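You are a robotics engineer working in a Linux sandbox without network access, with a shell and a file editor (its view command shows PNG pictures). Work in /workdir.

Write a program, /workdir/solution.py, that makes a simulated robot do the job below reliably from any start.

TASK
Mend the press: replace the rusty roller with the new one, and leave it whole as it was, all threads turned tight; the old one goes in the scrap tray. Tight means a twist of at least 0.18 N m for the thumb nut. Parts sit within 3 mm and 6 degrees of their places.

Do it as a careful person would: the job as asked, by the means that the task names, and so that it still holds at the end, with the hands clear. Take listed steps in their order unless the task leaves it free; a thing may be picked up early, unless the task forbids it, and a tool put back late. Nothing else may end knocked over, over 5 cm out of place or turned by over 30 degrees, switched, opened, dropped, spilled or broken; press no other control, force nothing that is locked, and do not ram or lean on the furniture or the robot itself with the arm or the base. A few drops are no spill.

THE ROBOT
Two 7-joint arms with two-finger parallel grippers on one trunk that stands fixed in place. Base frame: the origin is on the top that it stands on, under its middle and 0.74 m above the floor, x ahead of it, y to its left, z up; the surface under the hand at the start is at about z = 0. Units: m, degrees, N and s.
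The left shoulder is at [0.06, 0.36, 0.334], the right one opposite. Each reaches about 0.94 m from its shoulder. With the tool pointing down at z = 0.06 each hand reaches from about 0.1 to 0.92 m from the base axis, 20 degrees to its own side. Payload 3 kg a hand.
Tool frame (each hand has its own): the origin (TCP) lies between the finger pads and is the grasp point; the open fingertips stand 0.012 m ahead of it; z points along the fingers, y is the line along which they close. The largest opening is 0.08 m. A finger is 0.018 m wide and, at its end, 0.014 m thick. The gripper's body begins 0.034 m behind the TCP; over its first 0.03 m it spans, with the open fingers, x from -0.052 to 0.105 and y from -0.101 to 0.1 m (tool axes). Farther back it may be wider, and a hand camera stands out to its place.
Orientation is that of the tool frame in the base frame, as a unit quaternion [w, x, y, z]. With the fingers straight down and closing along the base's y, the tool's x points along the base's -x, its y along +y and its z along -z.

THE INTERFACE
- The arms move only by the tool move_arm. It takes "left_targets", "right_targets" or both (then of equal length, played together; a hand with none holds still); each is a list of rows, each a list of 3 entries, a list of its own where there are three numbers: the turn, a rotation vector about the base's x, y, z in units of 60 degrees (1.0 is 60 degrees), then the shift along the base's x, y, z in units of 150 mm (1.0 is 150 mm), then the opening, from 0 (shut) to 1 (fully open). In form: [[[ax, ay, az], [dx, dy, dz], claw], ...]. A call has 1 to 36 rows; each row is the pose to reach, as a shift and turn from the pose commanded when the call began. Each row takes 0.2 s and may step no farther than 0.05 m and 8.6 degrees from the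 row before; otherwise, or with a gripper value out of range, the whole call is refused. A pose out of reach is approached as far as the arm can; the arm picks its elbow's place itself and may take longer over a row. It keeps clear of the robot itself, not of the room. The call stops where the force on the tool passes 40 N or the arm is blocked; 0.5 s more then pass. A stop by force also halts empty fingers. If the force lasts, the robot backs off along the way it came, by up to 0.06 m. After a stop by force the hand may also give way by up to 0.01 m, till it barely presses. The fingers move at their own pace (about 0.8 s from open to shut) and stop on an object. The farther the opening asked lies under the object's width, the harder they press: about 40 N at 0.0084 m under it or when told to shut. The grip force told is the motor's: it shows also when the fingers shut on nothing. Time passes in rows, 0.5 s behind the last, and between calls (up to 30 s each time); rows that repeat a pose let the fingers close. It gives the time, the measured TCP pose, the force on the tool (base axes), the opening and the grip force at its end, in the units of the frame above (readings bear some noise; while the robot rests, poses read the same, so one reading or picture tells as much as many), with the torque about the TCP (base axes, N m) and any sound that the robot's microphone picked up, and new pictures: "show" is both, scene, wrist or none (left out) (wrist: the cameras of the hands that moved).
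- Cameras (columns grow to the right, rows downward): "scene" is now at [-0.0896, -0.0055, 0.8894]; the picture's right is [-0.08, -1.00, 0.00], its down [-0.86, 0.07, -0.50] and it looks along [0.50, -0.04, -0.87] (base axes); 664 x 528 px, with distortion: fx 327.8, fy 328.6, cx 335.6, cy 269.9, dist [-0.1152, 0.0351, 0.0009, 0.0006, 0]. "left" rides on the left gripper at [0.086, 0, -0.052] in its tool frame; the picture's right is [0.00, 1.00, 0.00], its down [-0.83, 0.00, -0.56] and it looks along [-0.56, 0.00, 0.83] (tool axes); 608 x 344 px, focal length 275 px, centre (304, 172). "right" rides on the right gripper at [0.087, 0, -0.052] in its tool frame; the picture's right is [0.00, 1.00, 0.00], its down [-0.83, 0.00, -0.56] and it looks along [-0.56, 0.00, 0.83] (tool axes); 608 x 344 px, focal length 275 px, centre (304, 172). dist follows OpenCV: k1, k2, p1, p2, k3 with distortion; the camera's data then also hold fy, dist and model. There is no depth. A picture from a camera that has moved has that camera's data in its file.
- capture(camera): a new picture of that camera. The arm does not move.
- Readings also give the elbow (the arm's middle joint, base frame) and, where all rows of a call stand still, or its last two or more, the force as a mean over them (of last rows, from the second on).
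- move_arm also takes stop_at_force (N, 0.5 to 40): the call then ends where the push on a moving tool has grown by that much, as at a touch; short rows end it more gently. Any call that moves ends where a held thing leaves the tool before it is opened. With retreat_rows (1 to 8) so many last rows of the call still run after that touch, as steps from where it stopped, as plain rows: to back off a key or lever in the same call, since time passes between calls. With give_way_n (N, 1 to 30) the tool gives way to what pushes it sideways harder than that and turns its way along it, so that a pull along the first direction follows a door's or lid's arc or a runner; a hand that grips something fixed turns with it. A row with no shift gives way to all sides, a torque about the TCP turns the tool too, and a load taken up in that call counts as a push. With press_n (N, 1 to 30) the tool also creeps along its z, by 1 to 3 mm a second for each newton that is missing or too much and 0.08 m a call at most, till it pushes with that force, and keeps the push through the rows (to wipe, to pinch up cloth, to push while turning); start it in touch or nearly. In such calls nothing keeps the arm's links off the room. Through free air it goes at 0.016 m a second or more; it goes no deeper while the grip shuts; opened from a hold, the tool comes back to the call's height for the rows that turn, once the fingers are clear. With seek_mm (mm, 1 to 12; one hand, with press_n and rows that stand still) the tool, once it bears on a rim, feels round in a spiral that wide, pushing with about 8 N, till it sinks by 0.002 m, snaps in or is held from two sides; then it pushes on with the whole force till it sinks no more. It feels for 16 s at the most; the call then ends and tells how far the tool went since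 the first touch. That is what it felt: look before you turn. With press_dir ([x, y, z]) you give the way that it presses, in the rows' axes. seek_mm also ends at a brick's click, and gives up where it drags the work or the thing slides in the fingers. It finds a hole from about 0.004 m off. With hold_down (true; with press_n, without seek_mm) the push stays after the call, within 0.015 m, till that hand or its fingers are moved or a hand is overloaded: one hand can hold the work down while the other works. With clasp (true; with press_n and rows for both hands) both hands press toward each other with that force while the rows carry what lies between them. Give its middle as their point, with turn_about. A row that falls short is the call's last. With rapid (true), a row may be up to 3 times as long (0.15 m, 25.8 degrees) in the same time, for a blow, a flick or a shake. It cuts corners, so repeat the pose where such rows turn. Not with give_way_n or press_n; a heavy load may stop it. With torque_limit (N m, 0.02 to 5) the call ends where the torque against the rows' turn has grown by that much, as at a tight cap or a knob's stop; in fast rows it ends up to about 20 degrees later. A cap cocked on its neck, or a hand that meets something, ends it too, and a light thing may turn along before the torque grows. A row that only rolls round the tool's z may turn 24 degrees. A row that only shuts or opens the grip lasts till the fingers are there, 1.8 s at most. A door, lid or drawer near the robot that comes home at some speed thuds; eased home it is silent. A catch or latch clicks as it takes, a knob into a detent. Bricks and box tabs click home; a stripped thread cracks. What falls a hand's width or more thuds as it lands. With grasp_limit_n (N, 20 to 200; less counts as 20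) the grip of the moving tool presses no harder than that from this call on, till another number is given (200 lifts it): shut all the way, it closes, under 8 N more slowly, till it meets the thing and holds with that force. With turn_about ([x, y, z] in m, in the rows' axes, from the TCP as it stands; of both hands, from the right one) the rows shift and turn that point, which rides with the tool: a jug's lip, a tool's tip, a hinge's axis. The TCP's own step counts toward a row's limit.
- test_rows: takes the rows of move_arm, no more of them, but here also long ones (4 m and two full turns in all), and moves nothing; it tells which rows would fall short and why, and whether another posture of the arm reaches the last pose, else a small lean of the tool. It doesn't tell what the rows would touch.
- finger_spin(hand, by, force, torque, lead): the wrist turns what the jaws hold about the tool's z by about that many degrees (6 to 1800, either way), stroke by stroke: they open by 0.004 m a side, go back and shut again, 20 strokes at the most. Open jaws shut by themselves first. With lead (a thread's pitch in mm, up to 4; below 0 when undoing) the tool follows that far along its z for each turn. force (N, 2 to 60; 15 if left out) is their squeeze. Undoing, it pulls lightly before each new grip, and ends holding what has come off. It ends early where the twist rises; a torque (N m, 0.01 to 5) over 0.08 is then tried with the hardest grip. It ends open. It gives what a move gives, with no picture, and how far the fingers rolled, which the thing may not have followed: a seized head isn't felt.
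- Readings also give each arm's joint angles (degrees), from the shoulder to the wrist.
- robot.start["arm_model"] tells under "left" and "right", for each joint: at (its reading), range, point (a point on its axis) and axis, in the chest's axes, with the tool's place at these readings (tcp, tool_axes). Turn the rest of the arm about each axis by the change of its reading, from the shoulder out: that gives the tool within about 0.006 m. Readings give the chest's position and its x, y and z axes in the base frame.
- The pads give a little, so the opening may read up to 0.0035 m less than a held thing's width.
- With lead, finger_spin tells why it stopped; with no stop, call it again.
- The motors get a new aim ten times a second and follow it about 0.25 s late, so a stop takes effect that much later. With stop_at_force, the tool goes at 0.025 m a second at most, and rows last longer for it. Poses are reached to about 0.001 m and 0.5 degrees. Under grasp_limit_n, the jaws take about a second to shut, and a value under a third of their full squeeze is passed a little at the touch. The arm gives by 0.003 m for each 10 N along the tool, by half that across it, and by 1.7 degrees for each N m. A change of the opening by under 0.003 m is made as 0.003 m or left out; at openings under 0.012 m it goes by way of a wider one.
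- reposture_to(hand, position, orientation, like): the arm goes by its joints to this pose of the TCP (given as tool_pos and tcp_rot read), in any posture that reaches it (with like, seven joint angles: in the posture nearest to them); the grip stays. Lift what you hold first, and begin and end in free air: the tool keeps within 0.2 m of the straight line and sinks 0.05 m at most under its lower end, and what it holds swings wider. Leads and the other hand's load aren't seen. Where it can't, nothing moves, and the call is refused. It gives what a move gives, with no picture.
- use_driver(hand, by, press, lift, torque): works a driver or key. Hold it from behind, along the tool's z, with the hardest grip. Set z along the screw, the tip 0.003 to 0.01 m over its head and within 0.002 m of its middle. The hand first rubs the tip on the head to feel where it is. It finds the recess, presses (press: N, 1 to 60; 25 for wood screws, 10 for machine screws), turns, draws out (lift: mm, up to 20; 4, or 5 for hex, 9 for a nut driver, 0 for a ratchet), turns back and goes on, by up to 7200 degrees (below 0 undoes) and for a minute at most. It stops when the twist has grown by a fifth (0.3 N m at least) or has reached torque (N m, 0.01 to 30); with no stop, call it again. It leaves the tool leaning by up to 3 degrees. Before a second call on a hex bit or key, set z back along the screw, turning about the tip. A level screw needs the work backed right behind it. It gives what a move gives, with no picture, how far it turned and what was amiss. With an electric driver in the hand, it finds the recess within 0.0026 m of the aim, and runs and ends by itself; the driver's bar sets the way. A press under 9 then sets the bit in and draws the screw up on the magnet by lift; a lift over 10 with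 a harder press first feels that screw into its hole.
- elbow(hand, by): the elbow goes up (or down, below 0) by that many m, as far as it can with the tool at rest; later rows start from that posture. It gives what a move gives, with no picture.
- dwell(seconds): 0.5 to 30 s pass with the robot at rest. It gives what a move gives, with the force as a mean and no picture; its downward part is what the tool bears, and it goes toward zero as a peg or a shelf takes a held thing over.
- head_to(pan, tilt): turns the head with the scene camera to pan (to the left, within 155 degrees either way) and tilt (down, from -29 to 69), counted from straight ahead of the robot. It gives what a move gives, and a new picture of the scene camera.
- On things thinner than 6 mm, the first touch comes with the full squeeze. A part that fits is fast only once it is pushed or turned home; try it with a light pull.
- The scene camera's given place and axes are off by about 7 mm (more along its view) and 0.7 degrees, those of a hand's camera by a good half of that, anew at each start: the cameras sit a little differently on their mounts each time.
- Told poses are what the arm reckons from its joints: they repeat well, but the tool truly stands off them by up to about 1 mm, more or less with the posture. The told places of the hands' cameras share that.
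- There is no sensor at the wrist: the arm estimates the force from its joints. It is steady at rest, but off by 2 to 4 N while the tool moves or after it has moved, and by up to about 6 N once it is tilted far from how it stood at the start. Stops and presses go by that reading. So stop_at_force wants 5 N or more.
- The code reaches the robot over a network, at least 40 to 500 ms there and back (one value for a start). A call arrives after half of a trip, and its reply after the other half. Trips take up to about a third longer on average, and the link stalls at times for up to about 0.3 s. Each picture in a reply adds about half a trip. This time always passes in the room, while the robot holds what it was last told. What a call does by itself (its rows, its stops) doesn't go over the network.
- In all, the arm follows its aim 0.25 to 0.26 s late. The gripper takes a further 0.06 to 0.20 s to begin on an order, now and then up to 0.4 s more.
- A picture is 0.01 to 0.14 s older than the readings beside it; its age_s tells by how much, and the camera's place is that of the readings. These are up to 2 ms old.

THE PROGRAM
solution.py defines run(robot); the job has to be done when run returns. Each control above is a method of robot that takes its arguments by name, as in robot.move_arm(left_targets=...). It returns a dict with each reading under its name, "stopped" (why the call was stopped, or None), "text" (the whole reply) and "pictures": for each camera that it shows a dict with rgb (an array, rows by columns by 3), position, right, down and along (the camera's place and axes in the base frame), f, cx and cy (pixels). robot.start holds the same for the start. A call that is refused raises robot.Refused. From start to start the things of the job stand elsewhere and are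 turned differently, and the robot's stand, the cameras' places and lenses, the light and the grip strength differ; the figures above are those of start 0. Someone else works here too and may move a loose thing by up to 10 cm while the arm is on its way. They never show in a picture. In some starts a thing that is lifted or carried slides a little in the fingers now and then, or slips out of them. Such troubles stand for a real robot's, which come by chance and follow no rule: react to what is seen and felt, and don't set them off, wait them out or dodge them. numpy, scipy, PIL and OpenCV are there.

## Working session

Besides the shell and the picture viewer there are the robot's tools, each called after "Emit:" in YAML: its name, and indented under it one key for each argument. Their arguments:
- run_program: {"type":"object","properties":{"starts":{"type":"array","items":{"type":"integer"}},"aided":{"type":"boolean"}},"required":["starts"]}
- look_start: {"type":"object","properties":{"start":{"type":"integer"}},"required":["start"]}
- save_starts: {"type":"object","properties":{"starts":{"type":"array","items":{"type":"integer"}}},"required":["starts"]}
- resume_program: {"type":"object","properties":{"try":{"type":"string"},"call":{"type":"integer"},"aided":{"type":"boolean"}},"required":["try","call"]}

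Start 0 reads:
time: 0.0
left_tool_pos: [0.528, 0.1934, 0.4388]
left_tcp_rot: [0.0, 0.0, 1.0, 0.0]
left_wrist_force: [0.0, 0.0, 0.0]
left_wrist_torque: [0.0, 0.0, 0.0]
left_finger_gap: 0.0801
left_finger_force: 0.0
left_joint angles: [12.5, -11.9, 6.4, 116.0, 1.4, 75.8, 18.5]
left_elbow: [0.073, 0.348, 0.6599]
right_tool_pos: [0.6091, -0.3443, 0.3867]
right_tcp_rot: [0.0, 0.0, 1.0, -0.001]
right_wrist_force: [0.0, 0.0, 0.0]
right_wrist_torque: [0.0, 0.0, 0.0]
right_finger_gap: 0.0801
right_finger_force: 0.1
right_joint angles: [1.8, -1.7, -0.1, 112.4, -0.1, 69.2, 1.7]
right_elbow: [0.1329, -0.3579, 0.6522]
chest position: [0.0, -0.0, 0.3342]
chest axes: [[1.0, 0.0, 0.0], [0.0, 1.0, 0.0], [0.0, 0.0, 1.0]]
head pan, tilt: [-4.5, 60.1]
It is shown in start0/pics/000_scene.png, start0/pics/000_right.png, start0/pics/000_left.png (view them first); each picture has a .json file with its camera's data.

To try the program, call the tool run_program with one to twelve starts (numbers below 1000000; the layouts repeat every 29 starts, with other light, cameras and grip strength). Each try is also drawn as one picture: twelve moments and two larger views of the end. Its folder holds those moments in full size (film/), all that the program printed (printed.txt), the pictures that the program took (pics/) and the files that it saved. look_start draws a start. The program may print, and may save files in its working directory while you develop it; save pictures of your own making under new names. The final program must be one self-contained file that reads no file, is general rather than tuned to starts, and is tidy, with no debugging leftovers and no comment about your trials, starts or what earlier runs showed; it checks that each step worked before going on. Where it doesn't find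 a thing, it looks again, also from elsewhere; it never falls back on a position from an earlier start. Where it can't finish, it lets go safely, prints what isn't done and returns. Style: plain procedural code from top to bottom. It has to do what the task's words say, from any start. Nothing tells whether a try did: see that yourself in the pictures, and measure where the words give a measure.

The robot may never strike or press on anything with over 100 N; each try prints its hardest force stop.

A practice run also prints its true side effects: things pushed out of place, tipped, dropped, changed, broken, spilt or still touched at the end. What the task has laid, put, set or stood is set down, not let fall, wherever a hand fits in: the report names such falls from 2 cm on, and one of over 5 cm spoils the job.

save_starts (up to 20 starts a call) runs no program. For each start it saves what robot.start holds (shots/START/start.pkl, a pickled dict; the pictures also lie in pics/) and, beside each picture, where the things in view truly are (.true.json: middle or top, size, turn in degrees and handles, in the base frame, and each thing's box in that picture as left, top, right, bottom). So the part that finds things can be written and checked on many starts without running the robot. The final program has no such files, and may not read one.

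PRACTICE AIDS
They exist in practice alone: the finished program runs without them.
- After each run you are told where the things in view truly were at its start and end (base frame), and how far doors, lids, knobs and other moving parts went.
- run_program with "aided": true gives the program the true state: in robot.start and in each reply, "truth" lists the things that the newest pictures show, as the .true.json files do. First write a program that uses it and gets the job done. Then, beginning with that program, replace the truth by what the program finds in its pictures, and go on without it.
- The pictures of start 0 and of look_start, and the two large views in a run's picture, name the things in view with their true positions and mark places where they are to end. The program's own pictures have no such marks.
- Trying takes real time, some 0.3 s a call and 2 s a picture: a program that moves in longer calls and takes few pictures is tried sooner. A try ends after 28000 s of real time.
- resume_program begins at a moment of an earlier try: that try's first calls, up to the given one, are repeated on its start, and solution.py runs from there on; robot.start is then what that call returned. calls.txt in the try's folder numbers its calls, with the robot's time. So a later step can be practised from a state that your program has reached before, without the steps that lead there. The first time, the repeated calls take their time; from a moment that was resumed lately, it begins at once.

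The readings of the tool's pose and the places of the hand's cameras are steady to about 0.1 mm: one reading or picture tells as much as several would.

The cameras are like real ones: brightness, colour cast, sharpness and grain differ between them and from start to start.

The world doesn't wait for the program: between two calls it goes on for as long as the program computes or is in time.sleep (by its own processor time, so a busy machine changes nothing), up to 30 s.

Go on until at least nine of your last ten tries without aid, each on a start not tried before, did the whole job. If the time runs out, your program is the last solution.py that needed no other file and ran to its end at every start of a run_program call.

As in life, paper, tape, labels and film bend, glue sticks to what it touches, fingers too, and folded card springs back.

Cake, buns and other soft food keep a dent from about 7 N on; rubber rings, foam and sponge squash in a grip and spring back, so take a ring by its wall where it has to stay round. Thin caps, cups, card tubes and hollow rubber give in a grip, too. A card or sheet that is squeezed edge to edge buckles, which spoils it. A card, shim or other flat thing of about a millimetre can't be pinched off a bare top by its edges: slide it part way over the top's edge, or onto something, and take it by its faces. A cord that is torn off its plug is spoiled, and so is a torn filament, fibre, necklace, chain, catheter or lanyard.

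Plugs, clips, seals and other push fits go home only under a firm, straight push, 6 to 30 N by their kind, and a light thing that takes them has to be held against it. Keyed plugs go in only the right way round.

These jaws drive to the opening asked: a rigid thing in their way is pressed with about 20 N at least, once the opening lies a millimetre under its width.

```bash
cd /workdir; ls -laR . | head -50; cat start0/pics/*.json; nproc; python3 -c "import cv2, scipy, numpy; print(cv2.__version__, scipy.__version__, numpy.__version__)"
```

```text
.:
total 16
drwxr-xr-x  4 agent agent 4096 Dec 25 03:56 .
drwxr-xr-x 22 root  root  4096 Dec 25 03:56 ..
drwxr-xr-x  2 agent agent 4096 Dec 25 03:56 pics
drwxr-xr-x  3 agent agent 4096 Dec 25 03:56 start0

./pics:
total 8
drwxr-xr-x 2 agent agent 4096 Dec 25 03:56 .
drwxr-xr-x 4 agent agent 4096 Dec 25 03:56 ..

./start0:
total 12
drwxr-xr-x 3 agent agent 4096 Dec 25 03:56 .
drwxr-xr-x 4 agent agent 4096 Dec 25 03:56 ..
drwxr-xr-x 2 agent agent 4096 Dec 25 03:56 pics

./start0/pics:
total 904
drwxr-xr-x 2 agent agent   4096 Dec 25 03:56 .
drwxr-xr-x 3 agent agent   4096 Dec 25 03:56 ..
-rw-r--r-- 1 agent agent    194 Jan  1  1970 000_left.json
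-rw-r--r-- 1 agent agent 235962 Jan  1  1970 000_left.png
-rw-r--r-- 1 agent agent    195 Jan  1  1970 000_right.json
-rw-r--r-- 1 agent agent 235133 Jan  1  1970 000_right.png
-rw-r--r-- 1 agent agent    277 Jan  1  1970 000_scene.json
-rw-r--r-- 1 agent agent 428280 Jan  1  1970 000_scene.png
{"position": [0.4419, 0.1928, 0.49], "right": [0.0001, 1.0, -0.0004], "down": [0.8276, 0.0002, 0.5613], "along": [0.5613, -0.0004, -0.8276], "f": 275.4, "cx": 304.0, "cy": 172.0, "age_s": 0.092}{"position": [0.5231, -0.3451, 0.4388], "right": [0.0004, 1.0, -0.0018], "down": [0.827, 0.0007, 0.5623], "along": [0.5623, -0.0017, -0.827], "f": 275.4, "cx": 304.0, "cy": 172.0, "age_s": 0.079}{"position": [-0.0896, -0.0055, 0.8894], "right": [-0.079, -0.9969, 0.0], "down": [-0.8641, 0.0685, -0.4986], "along": [0.497, -0.0394, -0.8668], "f": 327.8, "cx": 335.6, "cy": 269.9, "fy": 328.6, "dist": [-0.1152, 0.0351, 0.0009, 0.0006, 0], "model": "radial", "age_s": 0.086}2
4.12.0 1.16.1 2.3.5
```

View /workdir/start0/pics/000_scene.png

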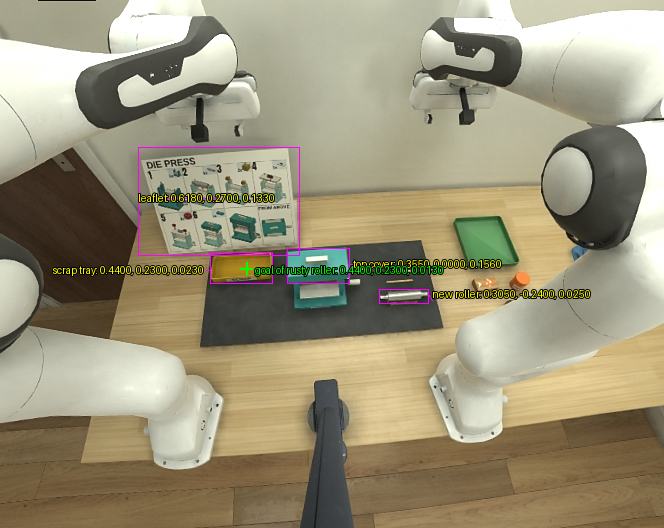

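View /workdir/start0/pics/000_right.png

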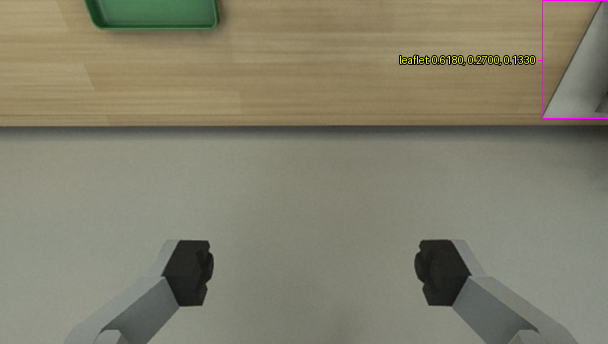

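View /workdir/start0/pics/000_left.png

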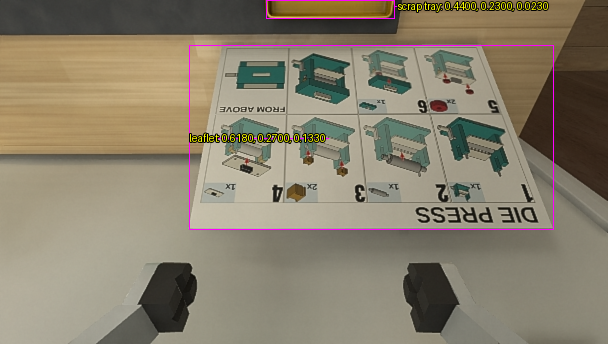

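Emit:
save_starts:
  starts: [0,1,2,3,4,5,6,7,8,9,10,11,12,13,14,15,16,17,18,19]

```text
shots/0: start.pkl, pics/000_scene.true.json, pics/000_right.true.json, pics/000_left.true.json
shots/1: start.pkl, pics/000_scene.true.json, pics/000_right.true.json, pics/000_left.true.json
shots/2: start.pkl, pics/000_scene.true.json, pics/000_right.true.json, pics/000_left.true.json
shots/3: start.pkl, pics/000_scene.true.json, pics/000_right.true.json, pics/000_left.true.json
shots/4: start.pkl, pics/000_scene.true.json, pics/000_right.true.json, pics/000_left.true.json
shots/5: start.pkl, pics/000_scene.true.json, pics/000_right.true.json, pics/000_left.true.json
shots/6: start.pkl, pics/000_scene.true.json, pics/000_right.true.json, pics/000_left.true.json
shots/7: start.pkl, pics/000_scene.true.json, pics/000_right.true.json, pics/000_left.true.json
shots/8: start.pkl, pics/000_scene.true.json, pics/000_right.true.json, pics/000_left.true.json
shots/9: start.pkl, pics/000_scene.true.json, pics/000_right.true.json, pics/000_left.true.json
shots/10: start.pkl, pics/000_scene.true.json, pics/000_right.true.json, pics/000_left.true.json
shots/11: start.pkl, pics/000_scene.true.json, pics/000_right.true.json, pics/000_left.true.json
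shots/12: start.pkl, pics/000_scene.true.json, pics/000_right.true.json, pics/000_left.true.json
shots/13: start.pkl, pics/000_scene.true.json, pics/000_right.true.json, pics/000_left.true.json
shots/14: start.pkl, pics/000_scene.true.json, pics/000_right.true.json, pics/000_left.true.json
shots/15: start.pkl, pics/000_scene.true.json, pics/000_right.true.json, pics/000_left.true.json
shots/16: start.pkl, pics/000_scene.true.json, pics/000_right.true.json, pics/000_left.true.json
shots/17: start.pkl, pics/000_scene.true.json, pics/000_right.true.json, pics/000_left.true.json
shots/18: start.pkl, pics/000_scene.true.json, pics/000_right.true.json, pics/000_left.true.json
shots/19: start.pkl, pics/000_scene.true.json, pics/000_right.true.json, pics/000_left.true.json
```

```bash
cd /workdir; mkdir -p v; python3 -c "
from PIL import Image
im=Image.open('start0/pics/000_left.png').crop((185,35,560,235)).rotate(180).resize((1500,800),Image.LANCZOS); im.save('v/leaf.png')
"
```

```text
(no output)
```

View /workdir/v/leaf.png

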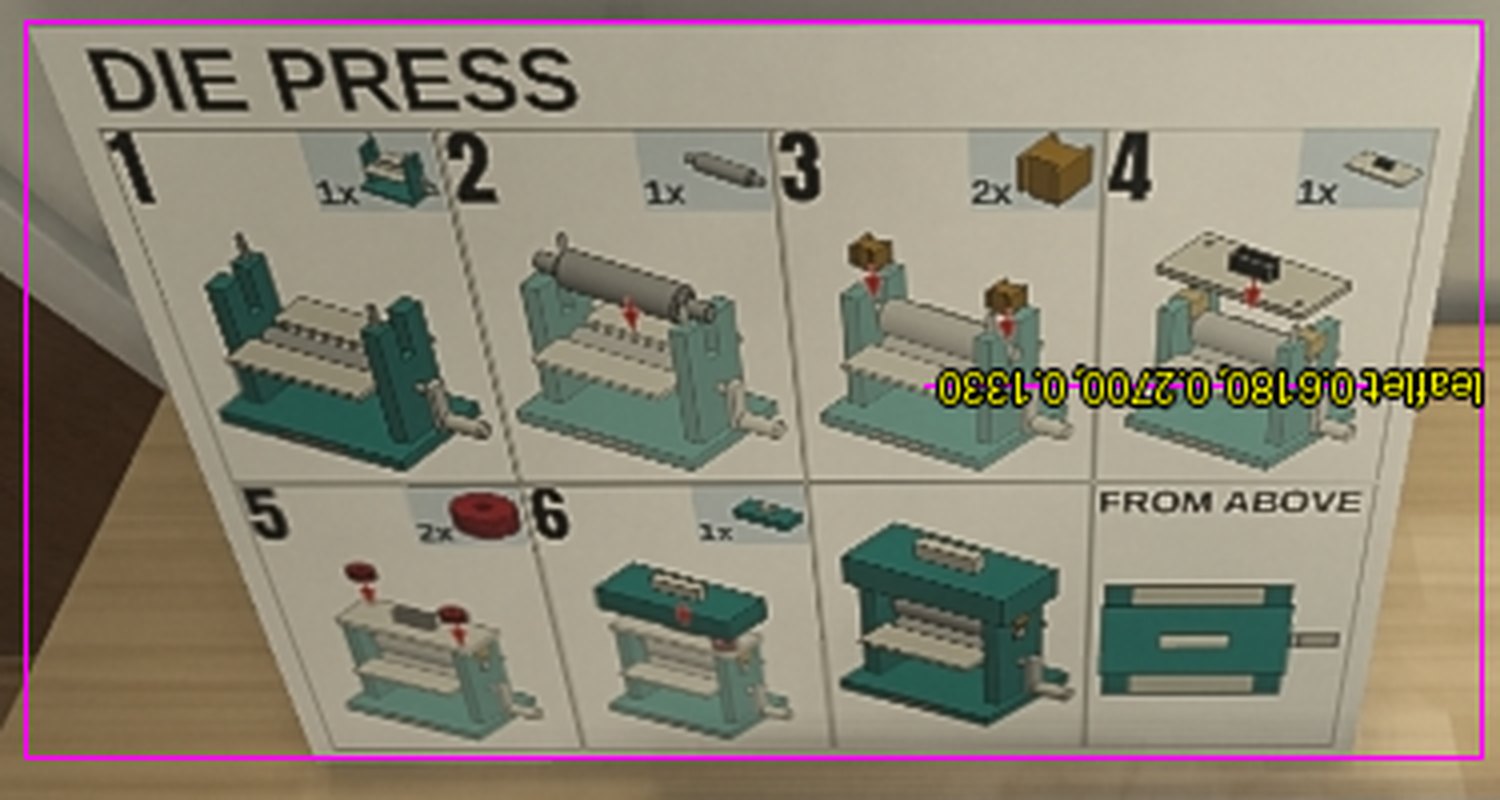

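```bash
cd /workdir; ls shots/0 shots/0/pics; cat shots/0/pics/000_scene.true.json; echo; python3 -c "
import pickle
d=pickle.load(open('shots/0/start.pkl','rb'))
for k,v in d.items():
    if k!='pictures': print(k, v)
print({k:list(v.keys()) for k,v in d['pictures'].items()})
"
```

```text
shots/0:
pics
start.pkl

shots/0/pics:
000_left.json
000_left.png
000_left.true.json
000_right.json
000_right.png
000_right.true.json
000_scene.json
000_scene.png
000_scene.true.json
{"time_s": 0.0, "things": [{"name": "new roller", "centre": [0.305, -0.24, 0.025], "size": [0.138, 0.032, 0.032], "yaw": -90.0, "tilt": 11, "foot_top_z": [0.006, 0.044], "box": [379, 289, 428, 303]}, {"name": "top cover", "centre": [0.355, 0.0, 0.156], "size": [0.155, 0.075, 0.05], "yaw": -90.0, "tilt": 0, "foot_top_z": [0.131, 0.181], "box": [287, 248, 349, 283]}, {"name": "press scrap", "top": [0.44, 0.23, 0.013], "size": [0.174, 0.074], "yaw": -90.0}, {"name": "leaflet", "centre": [0.618, 0.27, 0.133], "size": [0.42, 0.193, 0.265], "yaw": -90.0, "tilt": 0, "foot_top_z": [0.0, 0.265], "box": [138, 147, 299, 255]}, {"name": "scrap tray", "centre": [0.44, 0.23, 0.023], "size": [0.18, 0.08, 0.028], "yaw": -90.0, "tilt": 0, "foot_top_z": [0.009, 0.037], "box": [210, 252, 272, 283]}]}
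stopped None
text time: 0.0
left_tool_pos: [0.528, 0.1934, 0.4388]
left_tcp_rot: [0.0, 0.0, 1.0, 0.0]
left_wrist_force: [0.0, 0.0, 0.0]
left_wrist_torque: [0.0, 0.0, 0.0]
left_finger_gap: 0.0801
left_finger_force: 0.0
left_joint angles: [12.5, -11.9, 6.4, 116.0, 1.4, 75.8, 18.5]
left_elbow: [0.073, 0.348, 0.6599]
right_tool_pos: [0.6091, -0.3443, 0.3867]
right_tcp_rot: [0.0, 0.0, 1.0, -0.001]
right_wrist_force: [0.0, 0.0, 0.0]
right_wrist_torque: [0.0, 0.0, 0.0]
right_finger_gap: 0.0801
right_finger_force: 0.1
right_joint angles: [1.8, -1.7, -0.1, 112.4, -0.1, 69.2, 1.7]
right_elbow: [0.1329, -0.3579, 0.6522]
chest position: [0.0, -0.0, 0.3342]
chest axes: [[1.0, 0.0, 0.0], [0.0, 1.0, 0.0], [0.0, 0.0, 1.0]]
head pan, tilt: [-4.5, 60.1]
time 0.0
left_tool_pos [0.528, 0.1934, 0.4388]
left_tcp_rot [0.0, 0.0, 1.0, 0.0]
left_wrist_force [0.0, 0.0, 0.0]
left_wrist_torque [0.0, 0.0, 0.0]
left_finger_gap 0.0801
left_finger_force 0.0
left_joint angles [12.5, -11.9, 6.4, 116.0, 1.4, 75.8, 18.5]
left_elbow [0.073, 0.348, 0.6599]
right_tool_pos [0.6091, -0.3443, 0.3867]
right_tcp_rot [0.0, 0.0, 1.0, -0.001]
right_wrist_force [0.0, 0.0, 0.0]
right_wrist_torque [0.0, 0.0, 0.0]
right_finger_gap 0.0801
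right_finger_force 0.1
right_joint angles [1.8, -1.7, -0.1, 112.4, -0.1, 69.2, 1.7]
right_elbow [0.1329, -0.3579, 0.6522]
chest position [0.0, -0.0, 0.3342]
chest axes [[1.0, 0.0, 0.0], [0.0, 1.0, 0.0], [0.0, 0.0, 1.0]]
head pan, tilt [-4.5, 60.1]
arm_model {'left': {'at': [12.52, -11.86, 6.44, 116.0, 1.38, 75.81, 18.54], 'range': [[-164.0, 164.0], [-99.0, 99.0], [-164.0, 164.0], [6.0, 174.0], [-164.0, 164.0], [-33.0, 179.0], [-209.0, 119.0]], 'point': [[0.06, 0.36, 0.0], [0.06, 0.36, 0.0], [-0.0034, 0.3741, 0.3093], [0.0729, 0.3476, 0.3261], [0.4445, 0.2213, 0.3118], [0.4445, 0.2213, 0.3118], [0.5279, 0.1933, 0.2048]], 'axis': [[0.0, 0.0, -1.0], [0.2168, 0.9762, 0.0], [0.2006, -0.0446, -0.9787], [0.3227, 0.9462, 0.0231], [-0.9193, 0.3075, 0.2455], [0.3172, 0.9484, -0.0003], [0.0005, 0.0002, 1.0]], 'slides': [False, False, False, False, False, False, False], 'tcp': [0.5279, 0.1933, 0.1048], 'tool_axes': [[-1.0, -0.0008, 0.0005], [-0.0008, 1.0, -0.0002], [-0.0005, -0.0002, -1.0]]}, 'right': {'at': [1.78, -1.72, -0.13, 112.45, -0.1, 69.25, 1.67], 'range': [[-164.0, 164.0], [-99.0, 99.0], [-164.0, 164.0], [6.0, 174.0], [-164.0, 164.0], [-33.0, 179.0], [-209.0, 119.0]], 'point': [[0.06, -0.36, 0.0], [0.06, -0.36, 0.0], [0.0505, -0.3603, 0.3159], [0.133, -0.3579, 0.3184], [0.5211, -0.3467, 0.2596], [0.5211, -0.3467, 0.2596], [0.6092, -0.3442, 0.1526]], 'axis': [[0.0, 0.0, 1.0], [-0.0311, 0.9995, 0.0], [-0.0299, -0.0009, 0.9996], [-0.0289, 0.9996, 0.0001], [0.9349, 0.0271, -0.354], [-0.0295, 0.9996, -0.0015], [0.0004, -0.0015, -1.0]], 'slides': [False, False, False, False, False, False, False], 'tcp': [0.6092, -0.3444, 0.0526], 'tool_axes': [[-1.0, -0.0004, -0.0004], [-0.0004, 1.0, -0.0015], [0.0004, -0.0015, -1.0]]}}
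{'scene': ['position', 'right', 'down', 'along', 'f', 'cx', 'cy', 'fy', 'dist', 'model', 'age_s', 'rgb'], 'right': ['position', 'right', 'down', 'along', 'f', 'cx', 'cy', 'age_s', 'rgb'], 'left': ['position', 'right', 'down', 'along', 'f', 'cx', 'cy', 'age_s', 'rgb']}
```

```bash
cd /workdir; python3 -c "
import json,pickle
for s in range(20):
    t=json.load(open(f'shots/{s}/pics/000_scene.true.json'))
    d=pickle.load(open(f'shots/{s}/start.pkl','rb'))
    print(s, d['left_tool_pos'], d['right_tool_pos'], d['head pan, tilt'], d['chest position'], d['pictures']['scene']['position'])
    for x in t['things']:
        print('    ',x['name'],x.get('centre',x.get('top')),x['size'],x['yaw'],x.get('tilt'),x.get('foot_top_z'))
"
python3 -c "
from PIL import Image
for k in range(2):
    W=Image.new('RGB',(1800,1500))
    for i in range(10):
        s=k*10+i
        im=Image.open(f'/workdir/shots/{s}/pics/000_scene.png').crop((130,140,570,400)).resize((600,355),Image.LANCZOS)
        W.paste(im,((i%3)*600,(i//3)*360))
    W.save(f'/workdir/v/sc{k}.png')
"
```

```text
0 [0.528, 0.1934, 0.4388] [0.6091, -0.3443, 0.3867] [-4.5, 60.1] [0.0, -0.0, 0.3342] [-0.0896 -0.0055  0.8894]
     new roller [0.305, -0.24, 0.025] [0.138, 0.032, 0.032] -90.0 11 [0.006, 0.044]
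     top cover [0.355, 0.0, 0.156] [0.155, 0.075, 0.05] -90.0 0 [0.131, 0.181]
     press scrap [0.44, 0.23, 0.013] [0.174, 0.074] -90.0 None None
     leaflet [0.618, 0.27, 0.133] [0.42, 0.193, 0.265] -90.0 0 [0.0, 0.265]
     scrap tray [0.44, 0.23, 0.023] [0.18, 0.08, 0.028] -90.0 0 [0.009, 0.037]
1 [0.4772, 0.0856, 0.3757] [0.4791, -0.2818, 0.365] [2.4, 59.4] [0.0001, -0.0, 0.3341] [-0.0885  0.0031  0.8903]
     new roller [0.255, -0.29, 0.025] [0.138, 0.032, 0.032] -90.0 11 [0.006, 0.044]
     top cover [0.305, -0.05, 0.156] [0.155, 0.075, 0.05] -90.0 0 [0.131, 0.181]
     press scrap [0.39, 0.18, 0.013] [0.174, 0.074] -90.0 None None
     leaflet [0.568, 0.22, 0.133] [0.42, 0.193, 0.265] -90.0 0 [0.0, 0.265]
     scrap tray [0.39, 0.18, 0.023] [0.18, 0.08, 0.028] -90.0 0 [0.009, 0.037]Traceback (most recent call last):
  File "<string>", line 8, in <module>
    print('    ',x['name'],x.get('centre',x.get('top')),x['size'],x['yaw'],x.get('tilt'),x.get('foot_top_z'))
                                                        ~^^^^^^^^
KeyError: 'size'
```

View /workdir/v/sc0.png

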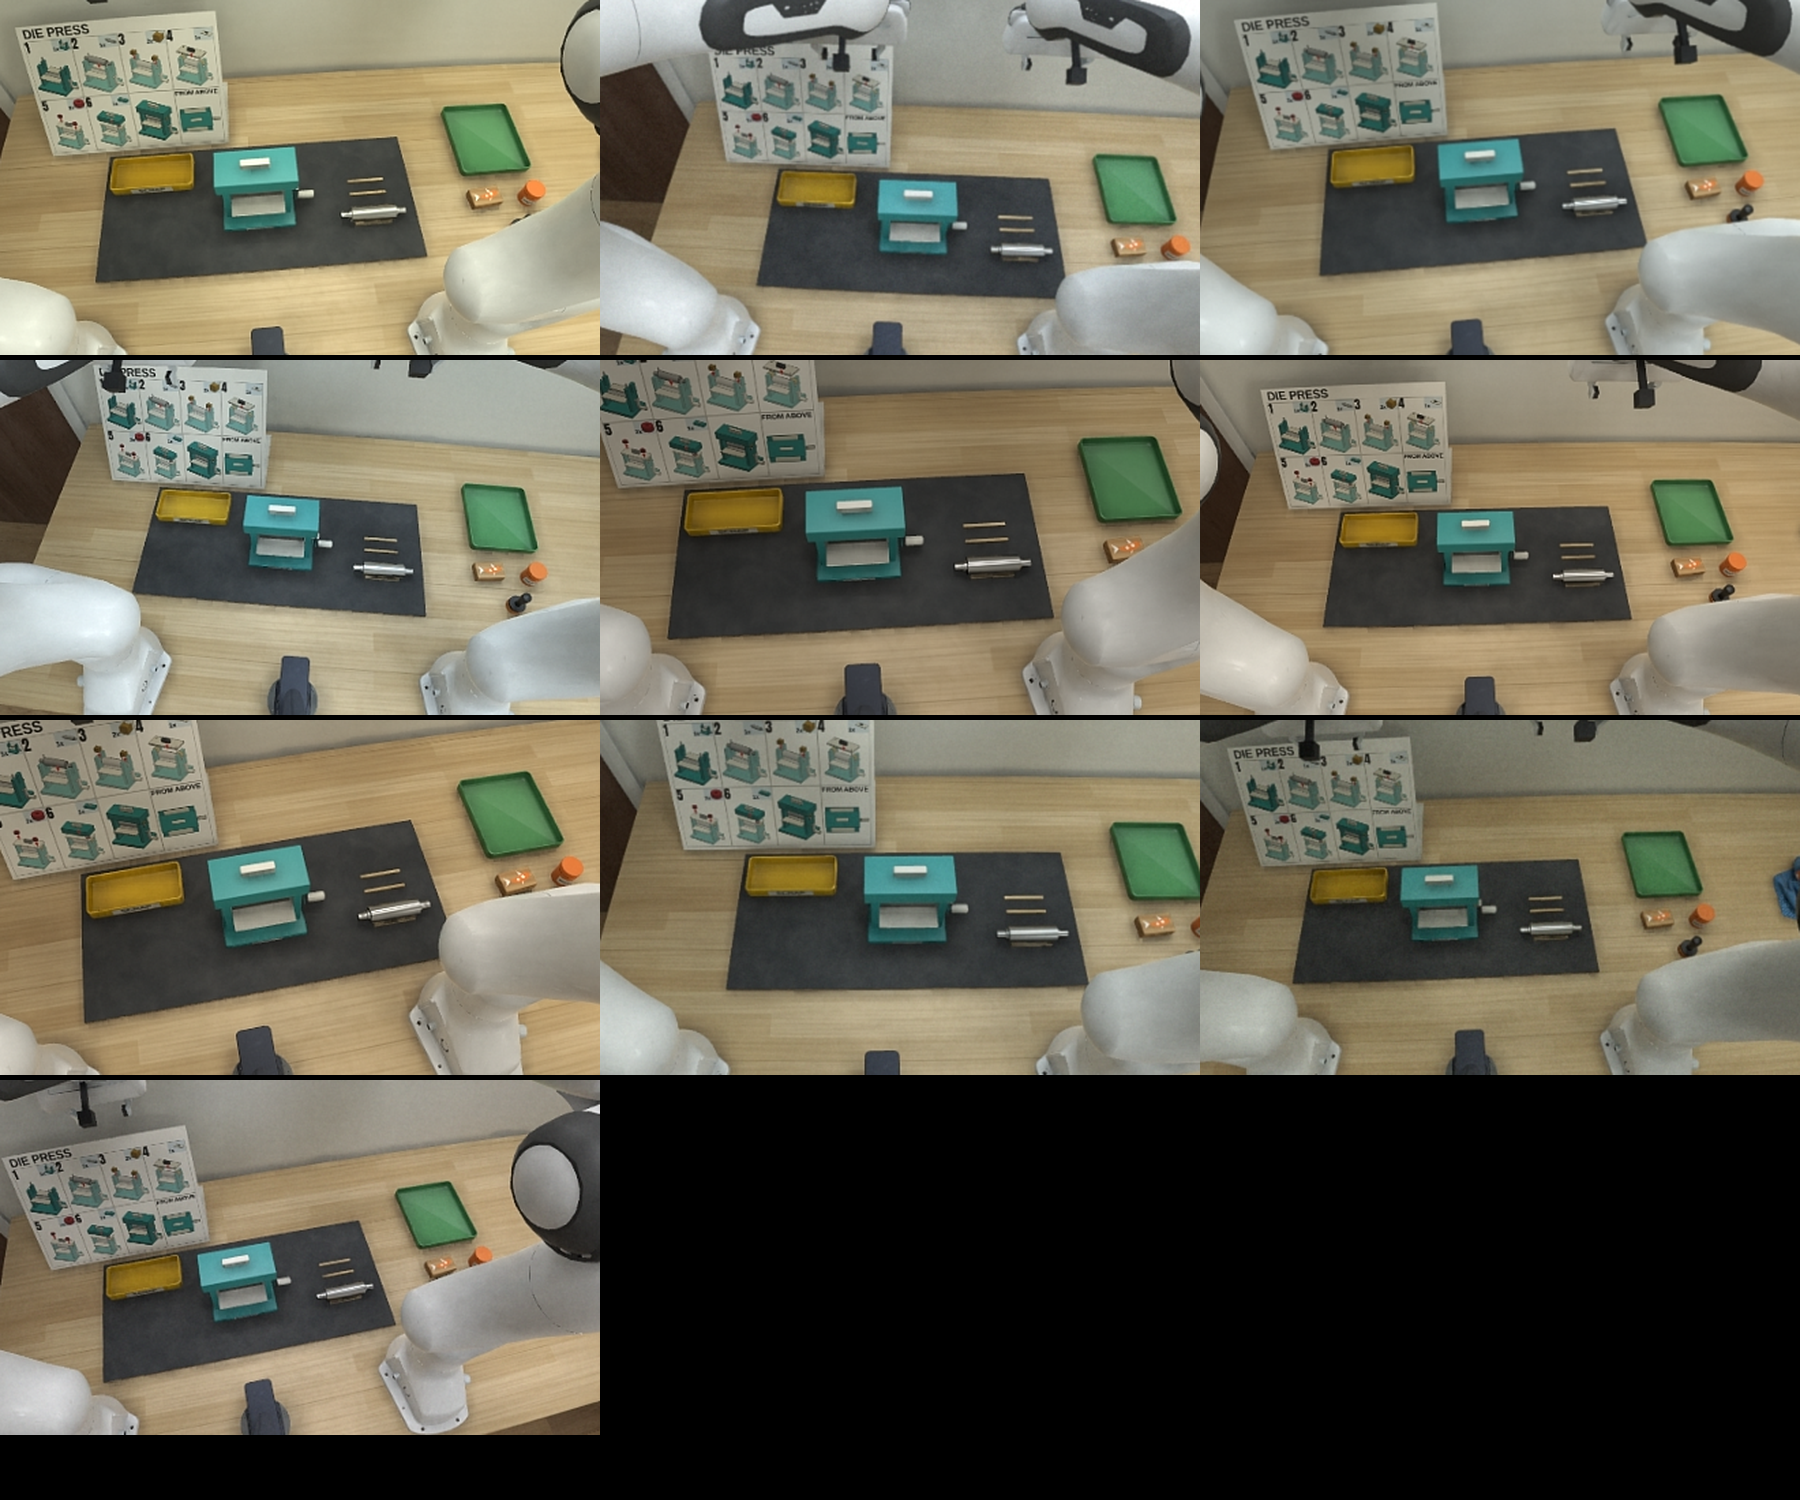

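View /workdir/v/sc1.png

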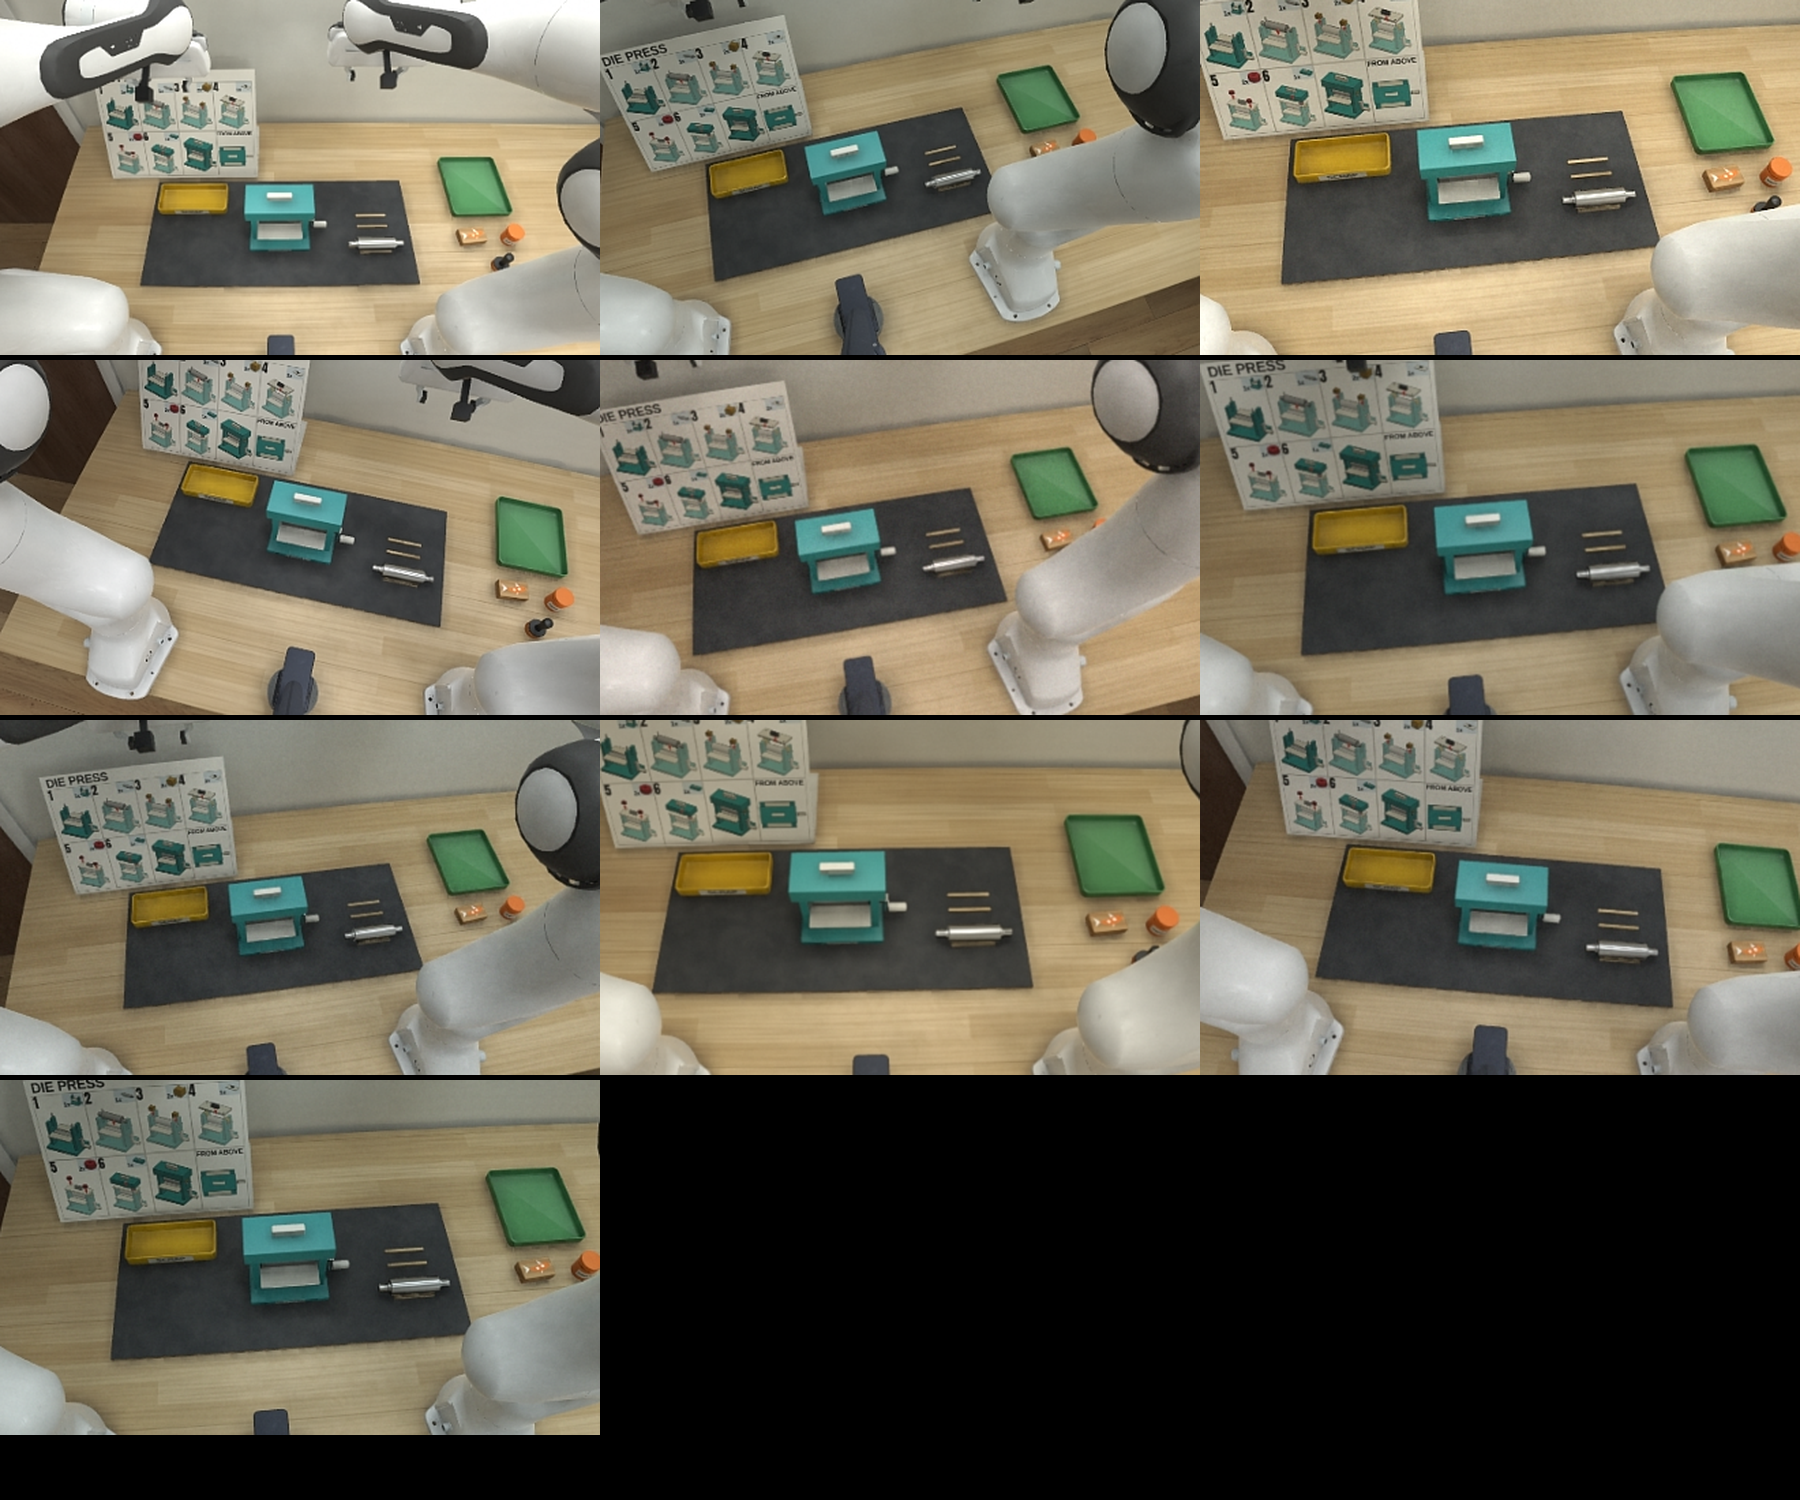

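```bash
cd /workdir; python3 -c "
import json,pickle
for s in range(20):
    t=json.load(open(f'shots/{s}/pics/000_scene.true.json'))
    d=pickle.load(open(f'shots/{s}/start.pkl','rb'))
    T={x['name']:x for x in t['things']}
    print(s, d['left_tool_pos'], d['right_tool_pos'], d['head pan, tilt'], [ (n,T[n]['centre'],T[n]['yaw']) for n in ['top cover','new roller','scrap tray']])
    for x in t['things']:
        if x['name'] not in ['top cover','new roller','scrap tray','leaflet','press scrap'] and s<4: print('    ',x)
"

```

```text
0 [0.528, 0.1934, 0.4388] [0.6091, -0.3443, 0.3867] [-4.5, 60.1] [('top cover', [0.355, 0.0, 0.156], -90.0), ('new roller', [0.305, -0.24, 0.025], -90.0), ('scrap tray', [0.44, 0.23, 0.023], -90.0)]
1 [0.4772, 0.0856, 0.3757] [0.4791, -0.2818, 0.365] [2.4, 59.4] [('top cover', [0.305, -0.05, 0.156], -90.0), ('new roller', [0.255, -0.29, 0.025], -90.0), ('scrap tray', [0.39, 0.18, 0.023], -90.0)]
     {'name': 'press crank', 'centre': [0.305, -0.062, 0.062], 'moves': 'turns', 'axis': [0.0, -1.0, 0.0], 'pivot': [0.305, -0.05, 0.065], 'now': -0.0, 'shut_open': [0.0, 360.0], 'box': [344, 302, 399, 308]}
     {'name': 'die press frame', 'centre': [0.305, -0.05, 0.081], 'size': [0.15, 0.12, 0.144], 'yaw': -90.0, 'tilt': 0, 'foot_top_z': [0.009, 0.153], 'box': [335, 301, 385, 326]}
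     {'name': 'project board', 'centre': [0.305, -0.05, 0.008], 'size': [0.68, 0.3, 0.015], 'yaw': -90.0, 'tilt': 0, 'foot_top_z': [0.0, 0.015], 'box': [244, 264, 472, 359]}
2 [0.6229, 0.108, 0.4074] [0.4441, -0.3518, 0.3535] [-5.7, 60.5] [('top cover', [0.355, -0.05, 0.156], -90.0), ('new roller', [0.305, -0.29, 0.025], -90.0), ('scrap tray', [0.44, 0.18, 0.023], -90.0)]
     {'name': 'woodblock', 'centre': [0.325, -0.55, 0.012], 'size': [0.07, 0.042, 0.024], 'yaw': -85.0, 'tilt': 0, 'foot_top_z': [0.0, 0.024], 'box': [485, 269, 513, 287]}
     {'name': 'press crank', 'centre': [0.355, -0.062, 0.062], 'moves': 'turns', 'axis': [0.0, -1.0, 0.0], 'pivot': [0.355, -0.05, 0.065], 'now': -0.0, 'shut_open': [0.0, 360.0], 'box': [317, 273, 376, 280]}
     {'name': 'tray', 'centre': [0.48, -0.6, 0.013], 'size': [0.17, 0.19, 0.025], 'yaw': -90.0, 'tilt': 0, 'foot_top_z': [0.0, 0.025], 'box': [466, 208, 532, 263]}
     {'name': 'die press frame', 'centre': [0.355, -0.05, 0.081], 'size': [0.15, 0.12, 0.144], 'yaw': -90.0, 'tilt': 0, 'foot_top_z': [0.009, 0.153], 'box': [309, 273, 363, 304]}
3 [0.4445, 0.2925, 0.4307] [0.5053, -0.1466, 0.4353] [4.6, 61.0] [('top cover', [0.355, 0.05, 0.156], -90.0), ('new roller', [0.305, -0.19, 0.025], -90.0), ('scrap tray', [0.44, 0.28, 0.023], -90.0)]
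     {'name': 'press crank', 'centre': [0.355, 0.038, 0.062], 'moves': 'turns', 'axis': [0.0, -1.0, 0.0], 'pivot': [0.355, 0.05, 0.065], 'now': -0.0, 'shut_open': [0.0, 360.0], 'box': [320, 267, 374, 277]}
4 [0.5374, 0.2309, 0.3374] [0.6271, -0.2901, 0.3717] [-3.4, 63.4] [('top cover', [0.305, 0.0, 0.156], -90.0), ('new roller', [0.255, -0.24, 0.025], -90.0), ('scrap tray', [0.39, 0.23, 0.023], -90.0)]
5 [0.61, 0.1759, 0.4053] [0.4931, -0.2608, 0.3885] [-1.6, 60.4] [('top cover', [0.355, 0.0, 0.156], -90.0), ('new roller', [0.305, -0.24, 0.025], -90.0), ('scrap tray', [0.44, 0.23, 0.023], -90.0)]
6 [0.5395, 0.152, 0.3444] [0.4564, -0.3638, 0.3488] [-11.1, 62.9] [('top cover', [0.305, -0.05, 0.156], -90.0), ('new roller', [0.255, -0.29, 0.025], -90.0), ('scrap tray', [0.39, 0.18, 0.023], -90.0)]
7 [0.6152, 0.1416, 0.3853] [0.5627, -0.3807, 0.3647] [-0.7, 61.2] [('top cover', [0.355, -0.05, 0.156], -90.0), ('new roller', [0.305, -0.29, 0.025], -90.0), ('scrap tray', [0.44, 0.18, 0.023], -90.0)]
8 [0.51, 0.2259, 0.3906] [0.4888, -0.1824, 0.427] [-3.1, 60.6] [('top cover', [0.355, 0.05, 0.156], -90.0), ('new roller', [0.305, -0.19, 0.025], -90.0), ('scrap tray', [0.44, 0.28, 0.023], -90.0)]
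9 [0.5891, 0.2111, 0.3597] [0.5348, -0.3156, 0.4135] [-11.1, 61.3] [('top cover', [0.305, 0.0, 0.156], -90.0), ('new roller', [0.255, -0.24, 0.025], -90.0), ('scrap tray', [0.39, 0.23, 0.023], -90.0)]
10 [0.4818, 0.2299, 0.3878] [0.5284, -0.1976, 0.3712] [-0.7, 55.9] [('top cover', [0.355, 0.0, 0.156], -90.0), ('new roller', [0.305, -0.24, 0.025], -90.0), ('scrap tray', [0.44, 0.23, 0.023], -90.0)]
11 [0.5048, 0.1163, 0.4163] [0.5015, -0.4233, 0.3343] [-14.5, 63.5] [('top cover', [0.305, -0.05, 0.156], -90.0), ('new roller', [0.255, -0.29, 0.025], -90.0), ('scrap tray', [0.39, 0.18, 0.023], -90.0)]
12 [0.6332, 0.1184, 0.4163] [0.4692, -0.3459, 0.4308] [-6.4, 60.5] [('top cover', [0.355, -0.05, 0.156], -90.0), ('new roller', [0.305, -0.29, 0.025], -90.0), ('scrap tray', [0.44, 0.18, 0.023], -90.0)]
13 [0.5558, 0.3398, 0.3404] [0.5055, -0.1673, 0.3564] [13.1, 62.7] [('top cover', [0.355, 0.05, 0.156], -90.0), ('new roller', [0.305, -0.19, 0.025], -90.0), ('scrap tray', [0.44, 0.28, 0.023], -90.0)]
14 [0.5676, 0.2474, 0.391] [0.5966, -0.2499, 0.381] [-10.0, 63.0] [('top cover', [0.305, 0.0, 0.156], -90.0), ('new roller', [0.255, -0.24, 0.025], -90.0), ('scrap tray', [0.39, 0.23, 0.023], -90.0)]
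15 [0.5284, 0.1094, 0.3383] [0.44, -0.3766, 0.4086] [-5.7, 62.8] [('top cover', [0.305, -0.05, 0.156], -90.0), ('new roller', [0.255, -0.29, 0.025], -90.0), ('scrap tray', [0.39, 0.18, 0.023], -90.0)]
16 [0.5209, 0.1135, 0.4413] [0.5895, -0.3304, 0.442] [-8.3, 58.4] [('top cover', [0.355, -0.05, 0.156], -90.0), ('new roller', [0.305, -0.29, 0.025], -90.0), ('scrap tray', [0.44, 0.18, 0.023], -90.0)]
17 [0.6216, 0.2824, 0.4233] [0.6426, -0.2441, 0.4274] [-1.2, 60.7] [('top cover', [0.355, 0.05, 0.156], -90.0), ('new roller', [0.305, -0.19, 0.025], -90.0), ('scrap tray', [0.44, 0.28, 0.023], -90.0)]
18 [0.5638, 0.2456, 0.3665] [0.4797, -0.1988, 0.4305] [5.2, 63.7] [('top cover', [0.305, 0.0, 0.156], -90.0), ('new roller', [0.255, -0.24, 0.025], -90.0), ('scrap tray', [0.39, 0.23, 0.023], -90.0)]
19 [0.6077, 0.1813, 0.3606] [0.5741, -0.3321, 0.3486] [-5.2, 60.7] [('top cover', [0.355, -0.05, 0.156], -90.0), ('new roller', [0.305, -0.29, 0.025], -90.0), ('scrap tray', [0.44, 0.18, 0.023], -90.0)]
```

```bash
mkdir -p /workdir/dev && cd /workdir/dev && cat > lib0.py <<'EOF'
import numpy as np, cv2, pickle, time
from scipy.spatial.transform import Rotation as Rot

S = {}
def init(robot):
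    S['robot'] = robot; S['r'] = robot.start
    S['claw'] = {h: min(1.0, robot.start[h + '_finger_gap'] / 0.08) for h in ('left', 'right')}
def pos(h): return np.array(S['r'][h + '_tool_pos'], float)
def rot(h):
    w, x, y, z = S['r'][h + '_tcp_rot']
    return Rot.from_quat([x, y, z, w])
def down(yaw=0, pitch=0, roll=0):
    return Rot.from_euler('z', yaw, degrees=True) * Rot.from_euler('y', pitch, degrees=True) * Rot.from_euler('x', roll, degrees=True) * Rot.from_quat([0, 1, 0, 0])
def rep(tag, h):
    r = S['r']
    e = (rot(h) * down().inv()).as_euler('ZYX', degrees=True)
    print(f"{tag:12s} t={r['time']:.1f} {h[0]} p={np.round(pos(h),4).tolist()} ypr={np.round(e,1).tolist()} F={r[h+'_wrist_force']} T={r[h+'_wrist_torque']} gap={r[h+'_finger_gap']} gf={r[h+'_finger_force']} stop={r['stopped']} j={r[h+'_joint angles']}")
    extra = [l for l in r['text'].split('\n') if not l.startswith(('time', 'left_', 'right_', 'chest', 'head'))]
    if extra: print('      ', extra)
def call(name, **kw):
    S['r'] = getattr(S['robot'], name)(**kw)
    return S['r']
def goto(h, p=None, R=None, claw=None, step=0.04, hold=0, tag='goto', **kw):
    if claw is not None: S['claw'][h] = claw
    d = np.zeros(3) if p is None else np.array(p, float) - pos(h)
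    rv = np.zeros(3) if R is None else (R * rot(h).inv()).as_rotvec(degrees=True)
    n = max(1, int(np.ceil(max(np.linalg.norm(d) / step, np.linalg.norm(rv) / 8))))
    rows = [[(rv * k / n / 60).tolist(), (d * k / n / 0.15).tolist(), S['claw'][h]] for k in range(1, n + 1)]
    rows += [rows[-1]] * hold
    call('move_arm', **{h + '_targets': rows}, **kw)
    rep(tag, h)
    return S['r']
def grip(h, w, **kw):
    return goto(h, claw=w / 0.08, hold=kw.pop('hold', 2), tag='grip', **kw)
def snap(cam, name=None):
    r = call('capture', camera=cam)
    pic = r['pictures'][cam]
    if name:
        pickle.dump({k: v for k, v in r.items() if k != 'pictures'} | {'pic': pic}, open(name + '.pkl', 'wb'))
    return pic
def lookat(h, target, dist, yaw, pitch=0, roll=0, name=None):
    R = down(yaw, pitch, roll)
    p = np.array(target) - R.apply(np.array([0.086, 0, -0.052]) + dist * np.array([-0.56, 0, 0.828]))
    goto(h, p, R, hold=1, tag='look')
    return snap(h, name)
EOF
cat > e1.py <<'EOF'
def run(robot):
    init(robot)
    print(robot.start.get('truth'))
    c = np.array([0.355, 0.0, 0.0])
    goto('left', [0.40, 0.35, 0.38], down(0))
    lookat('right', c + [0, 0, 0.15], 0.30, 0, name='a0')
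    lookat('right', c + [0, 0, 0.15], 0.22, 0, name='a1')
    lookat('right', c + [0, 0, 0.15], 0.22, 45, name='a2')
    lookat('right', c + [0, 0, 0.15], 0.22, 90, name='a3')
    lookat('right', c + [0, 0, 0.15], 0.22, 135, name='a4')
    lookat('right', c + [0, 0, 0.15], 0.22, 180, name='a5')
    lookat('right', c + [0, 0, 0.15], 0.22, 90)
    lookat('right', c + [0, -0.07, 0.11], 0.20, 90, -35, name='a6')
    lookat('right', [0.305, -0.24, 0.025], 0.25, 90, name='a7')
    lookat('right', [0.305, -0.24, 0.025], 0.2, 0, name='a8')
    print([ (t['name']) for t in S['r'].get('truth', [])])
    lookat('left', [0.62, 0.27, 0.133], 0.3, 0, -10, name='l0')
    lookat('left', [0.62, 0.2, 0.17], 0.2, 0, -10, name='l1')
    lookat('left', [0.44, 0.23, 0.02], 0.25, 0, name='l2')
    print(S['r']['text'])
    print(S['r'].get('truth'))
EOF
cat lib0.py e1.py > ../solution.py
```

```text
(no output)
```

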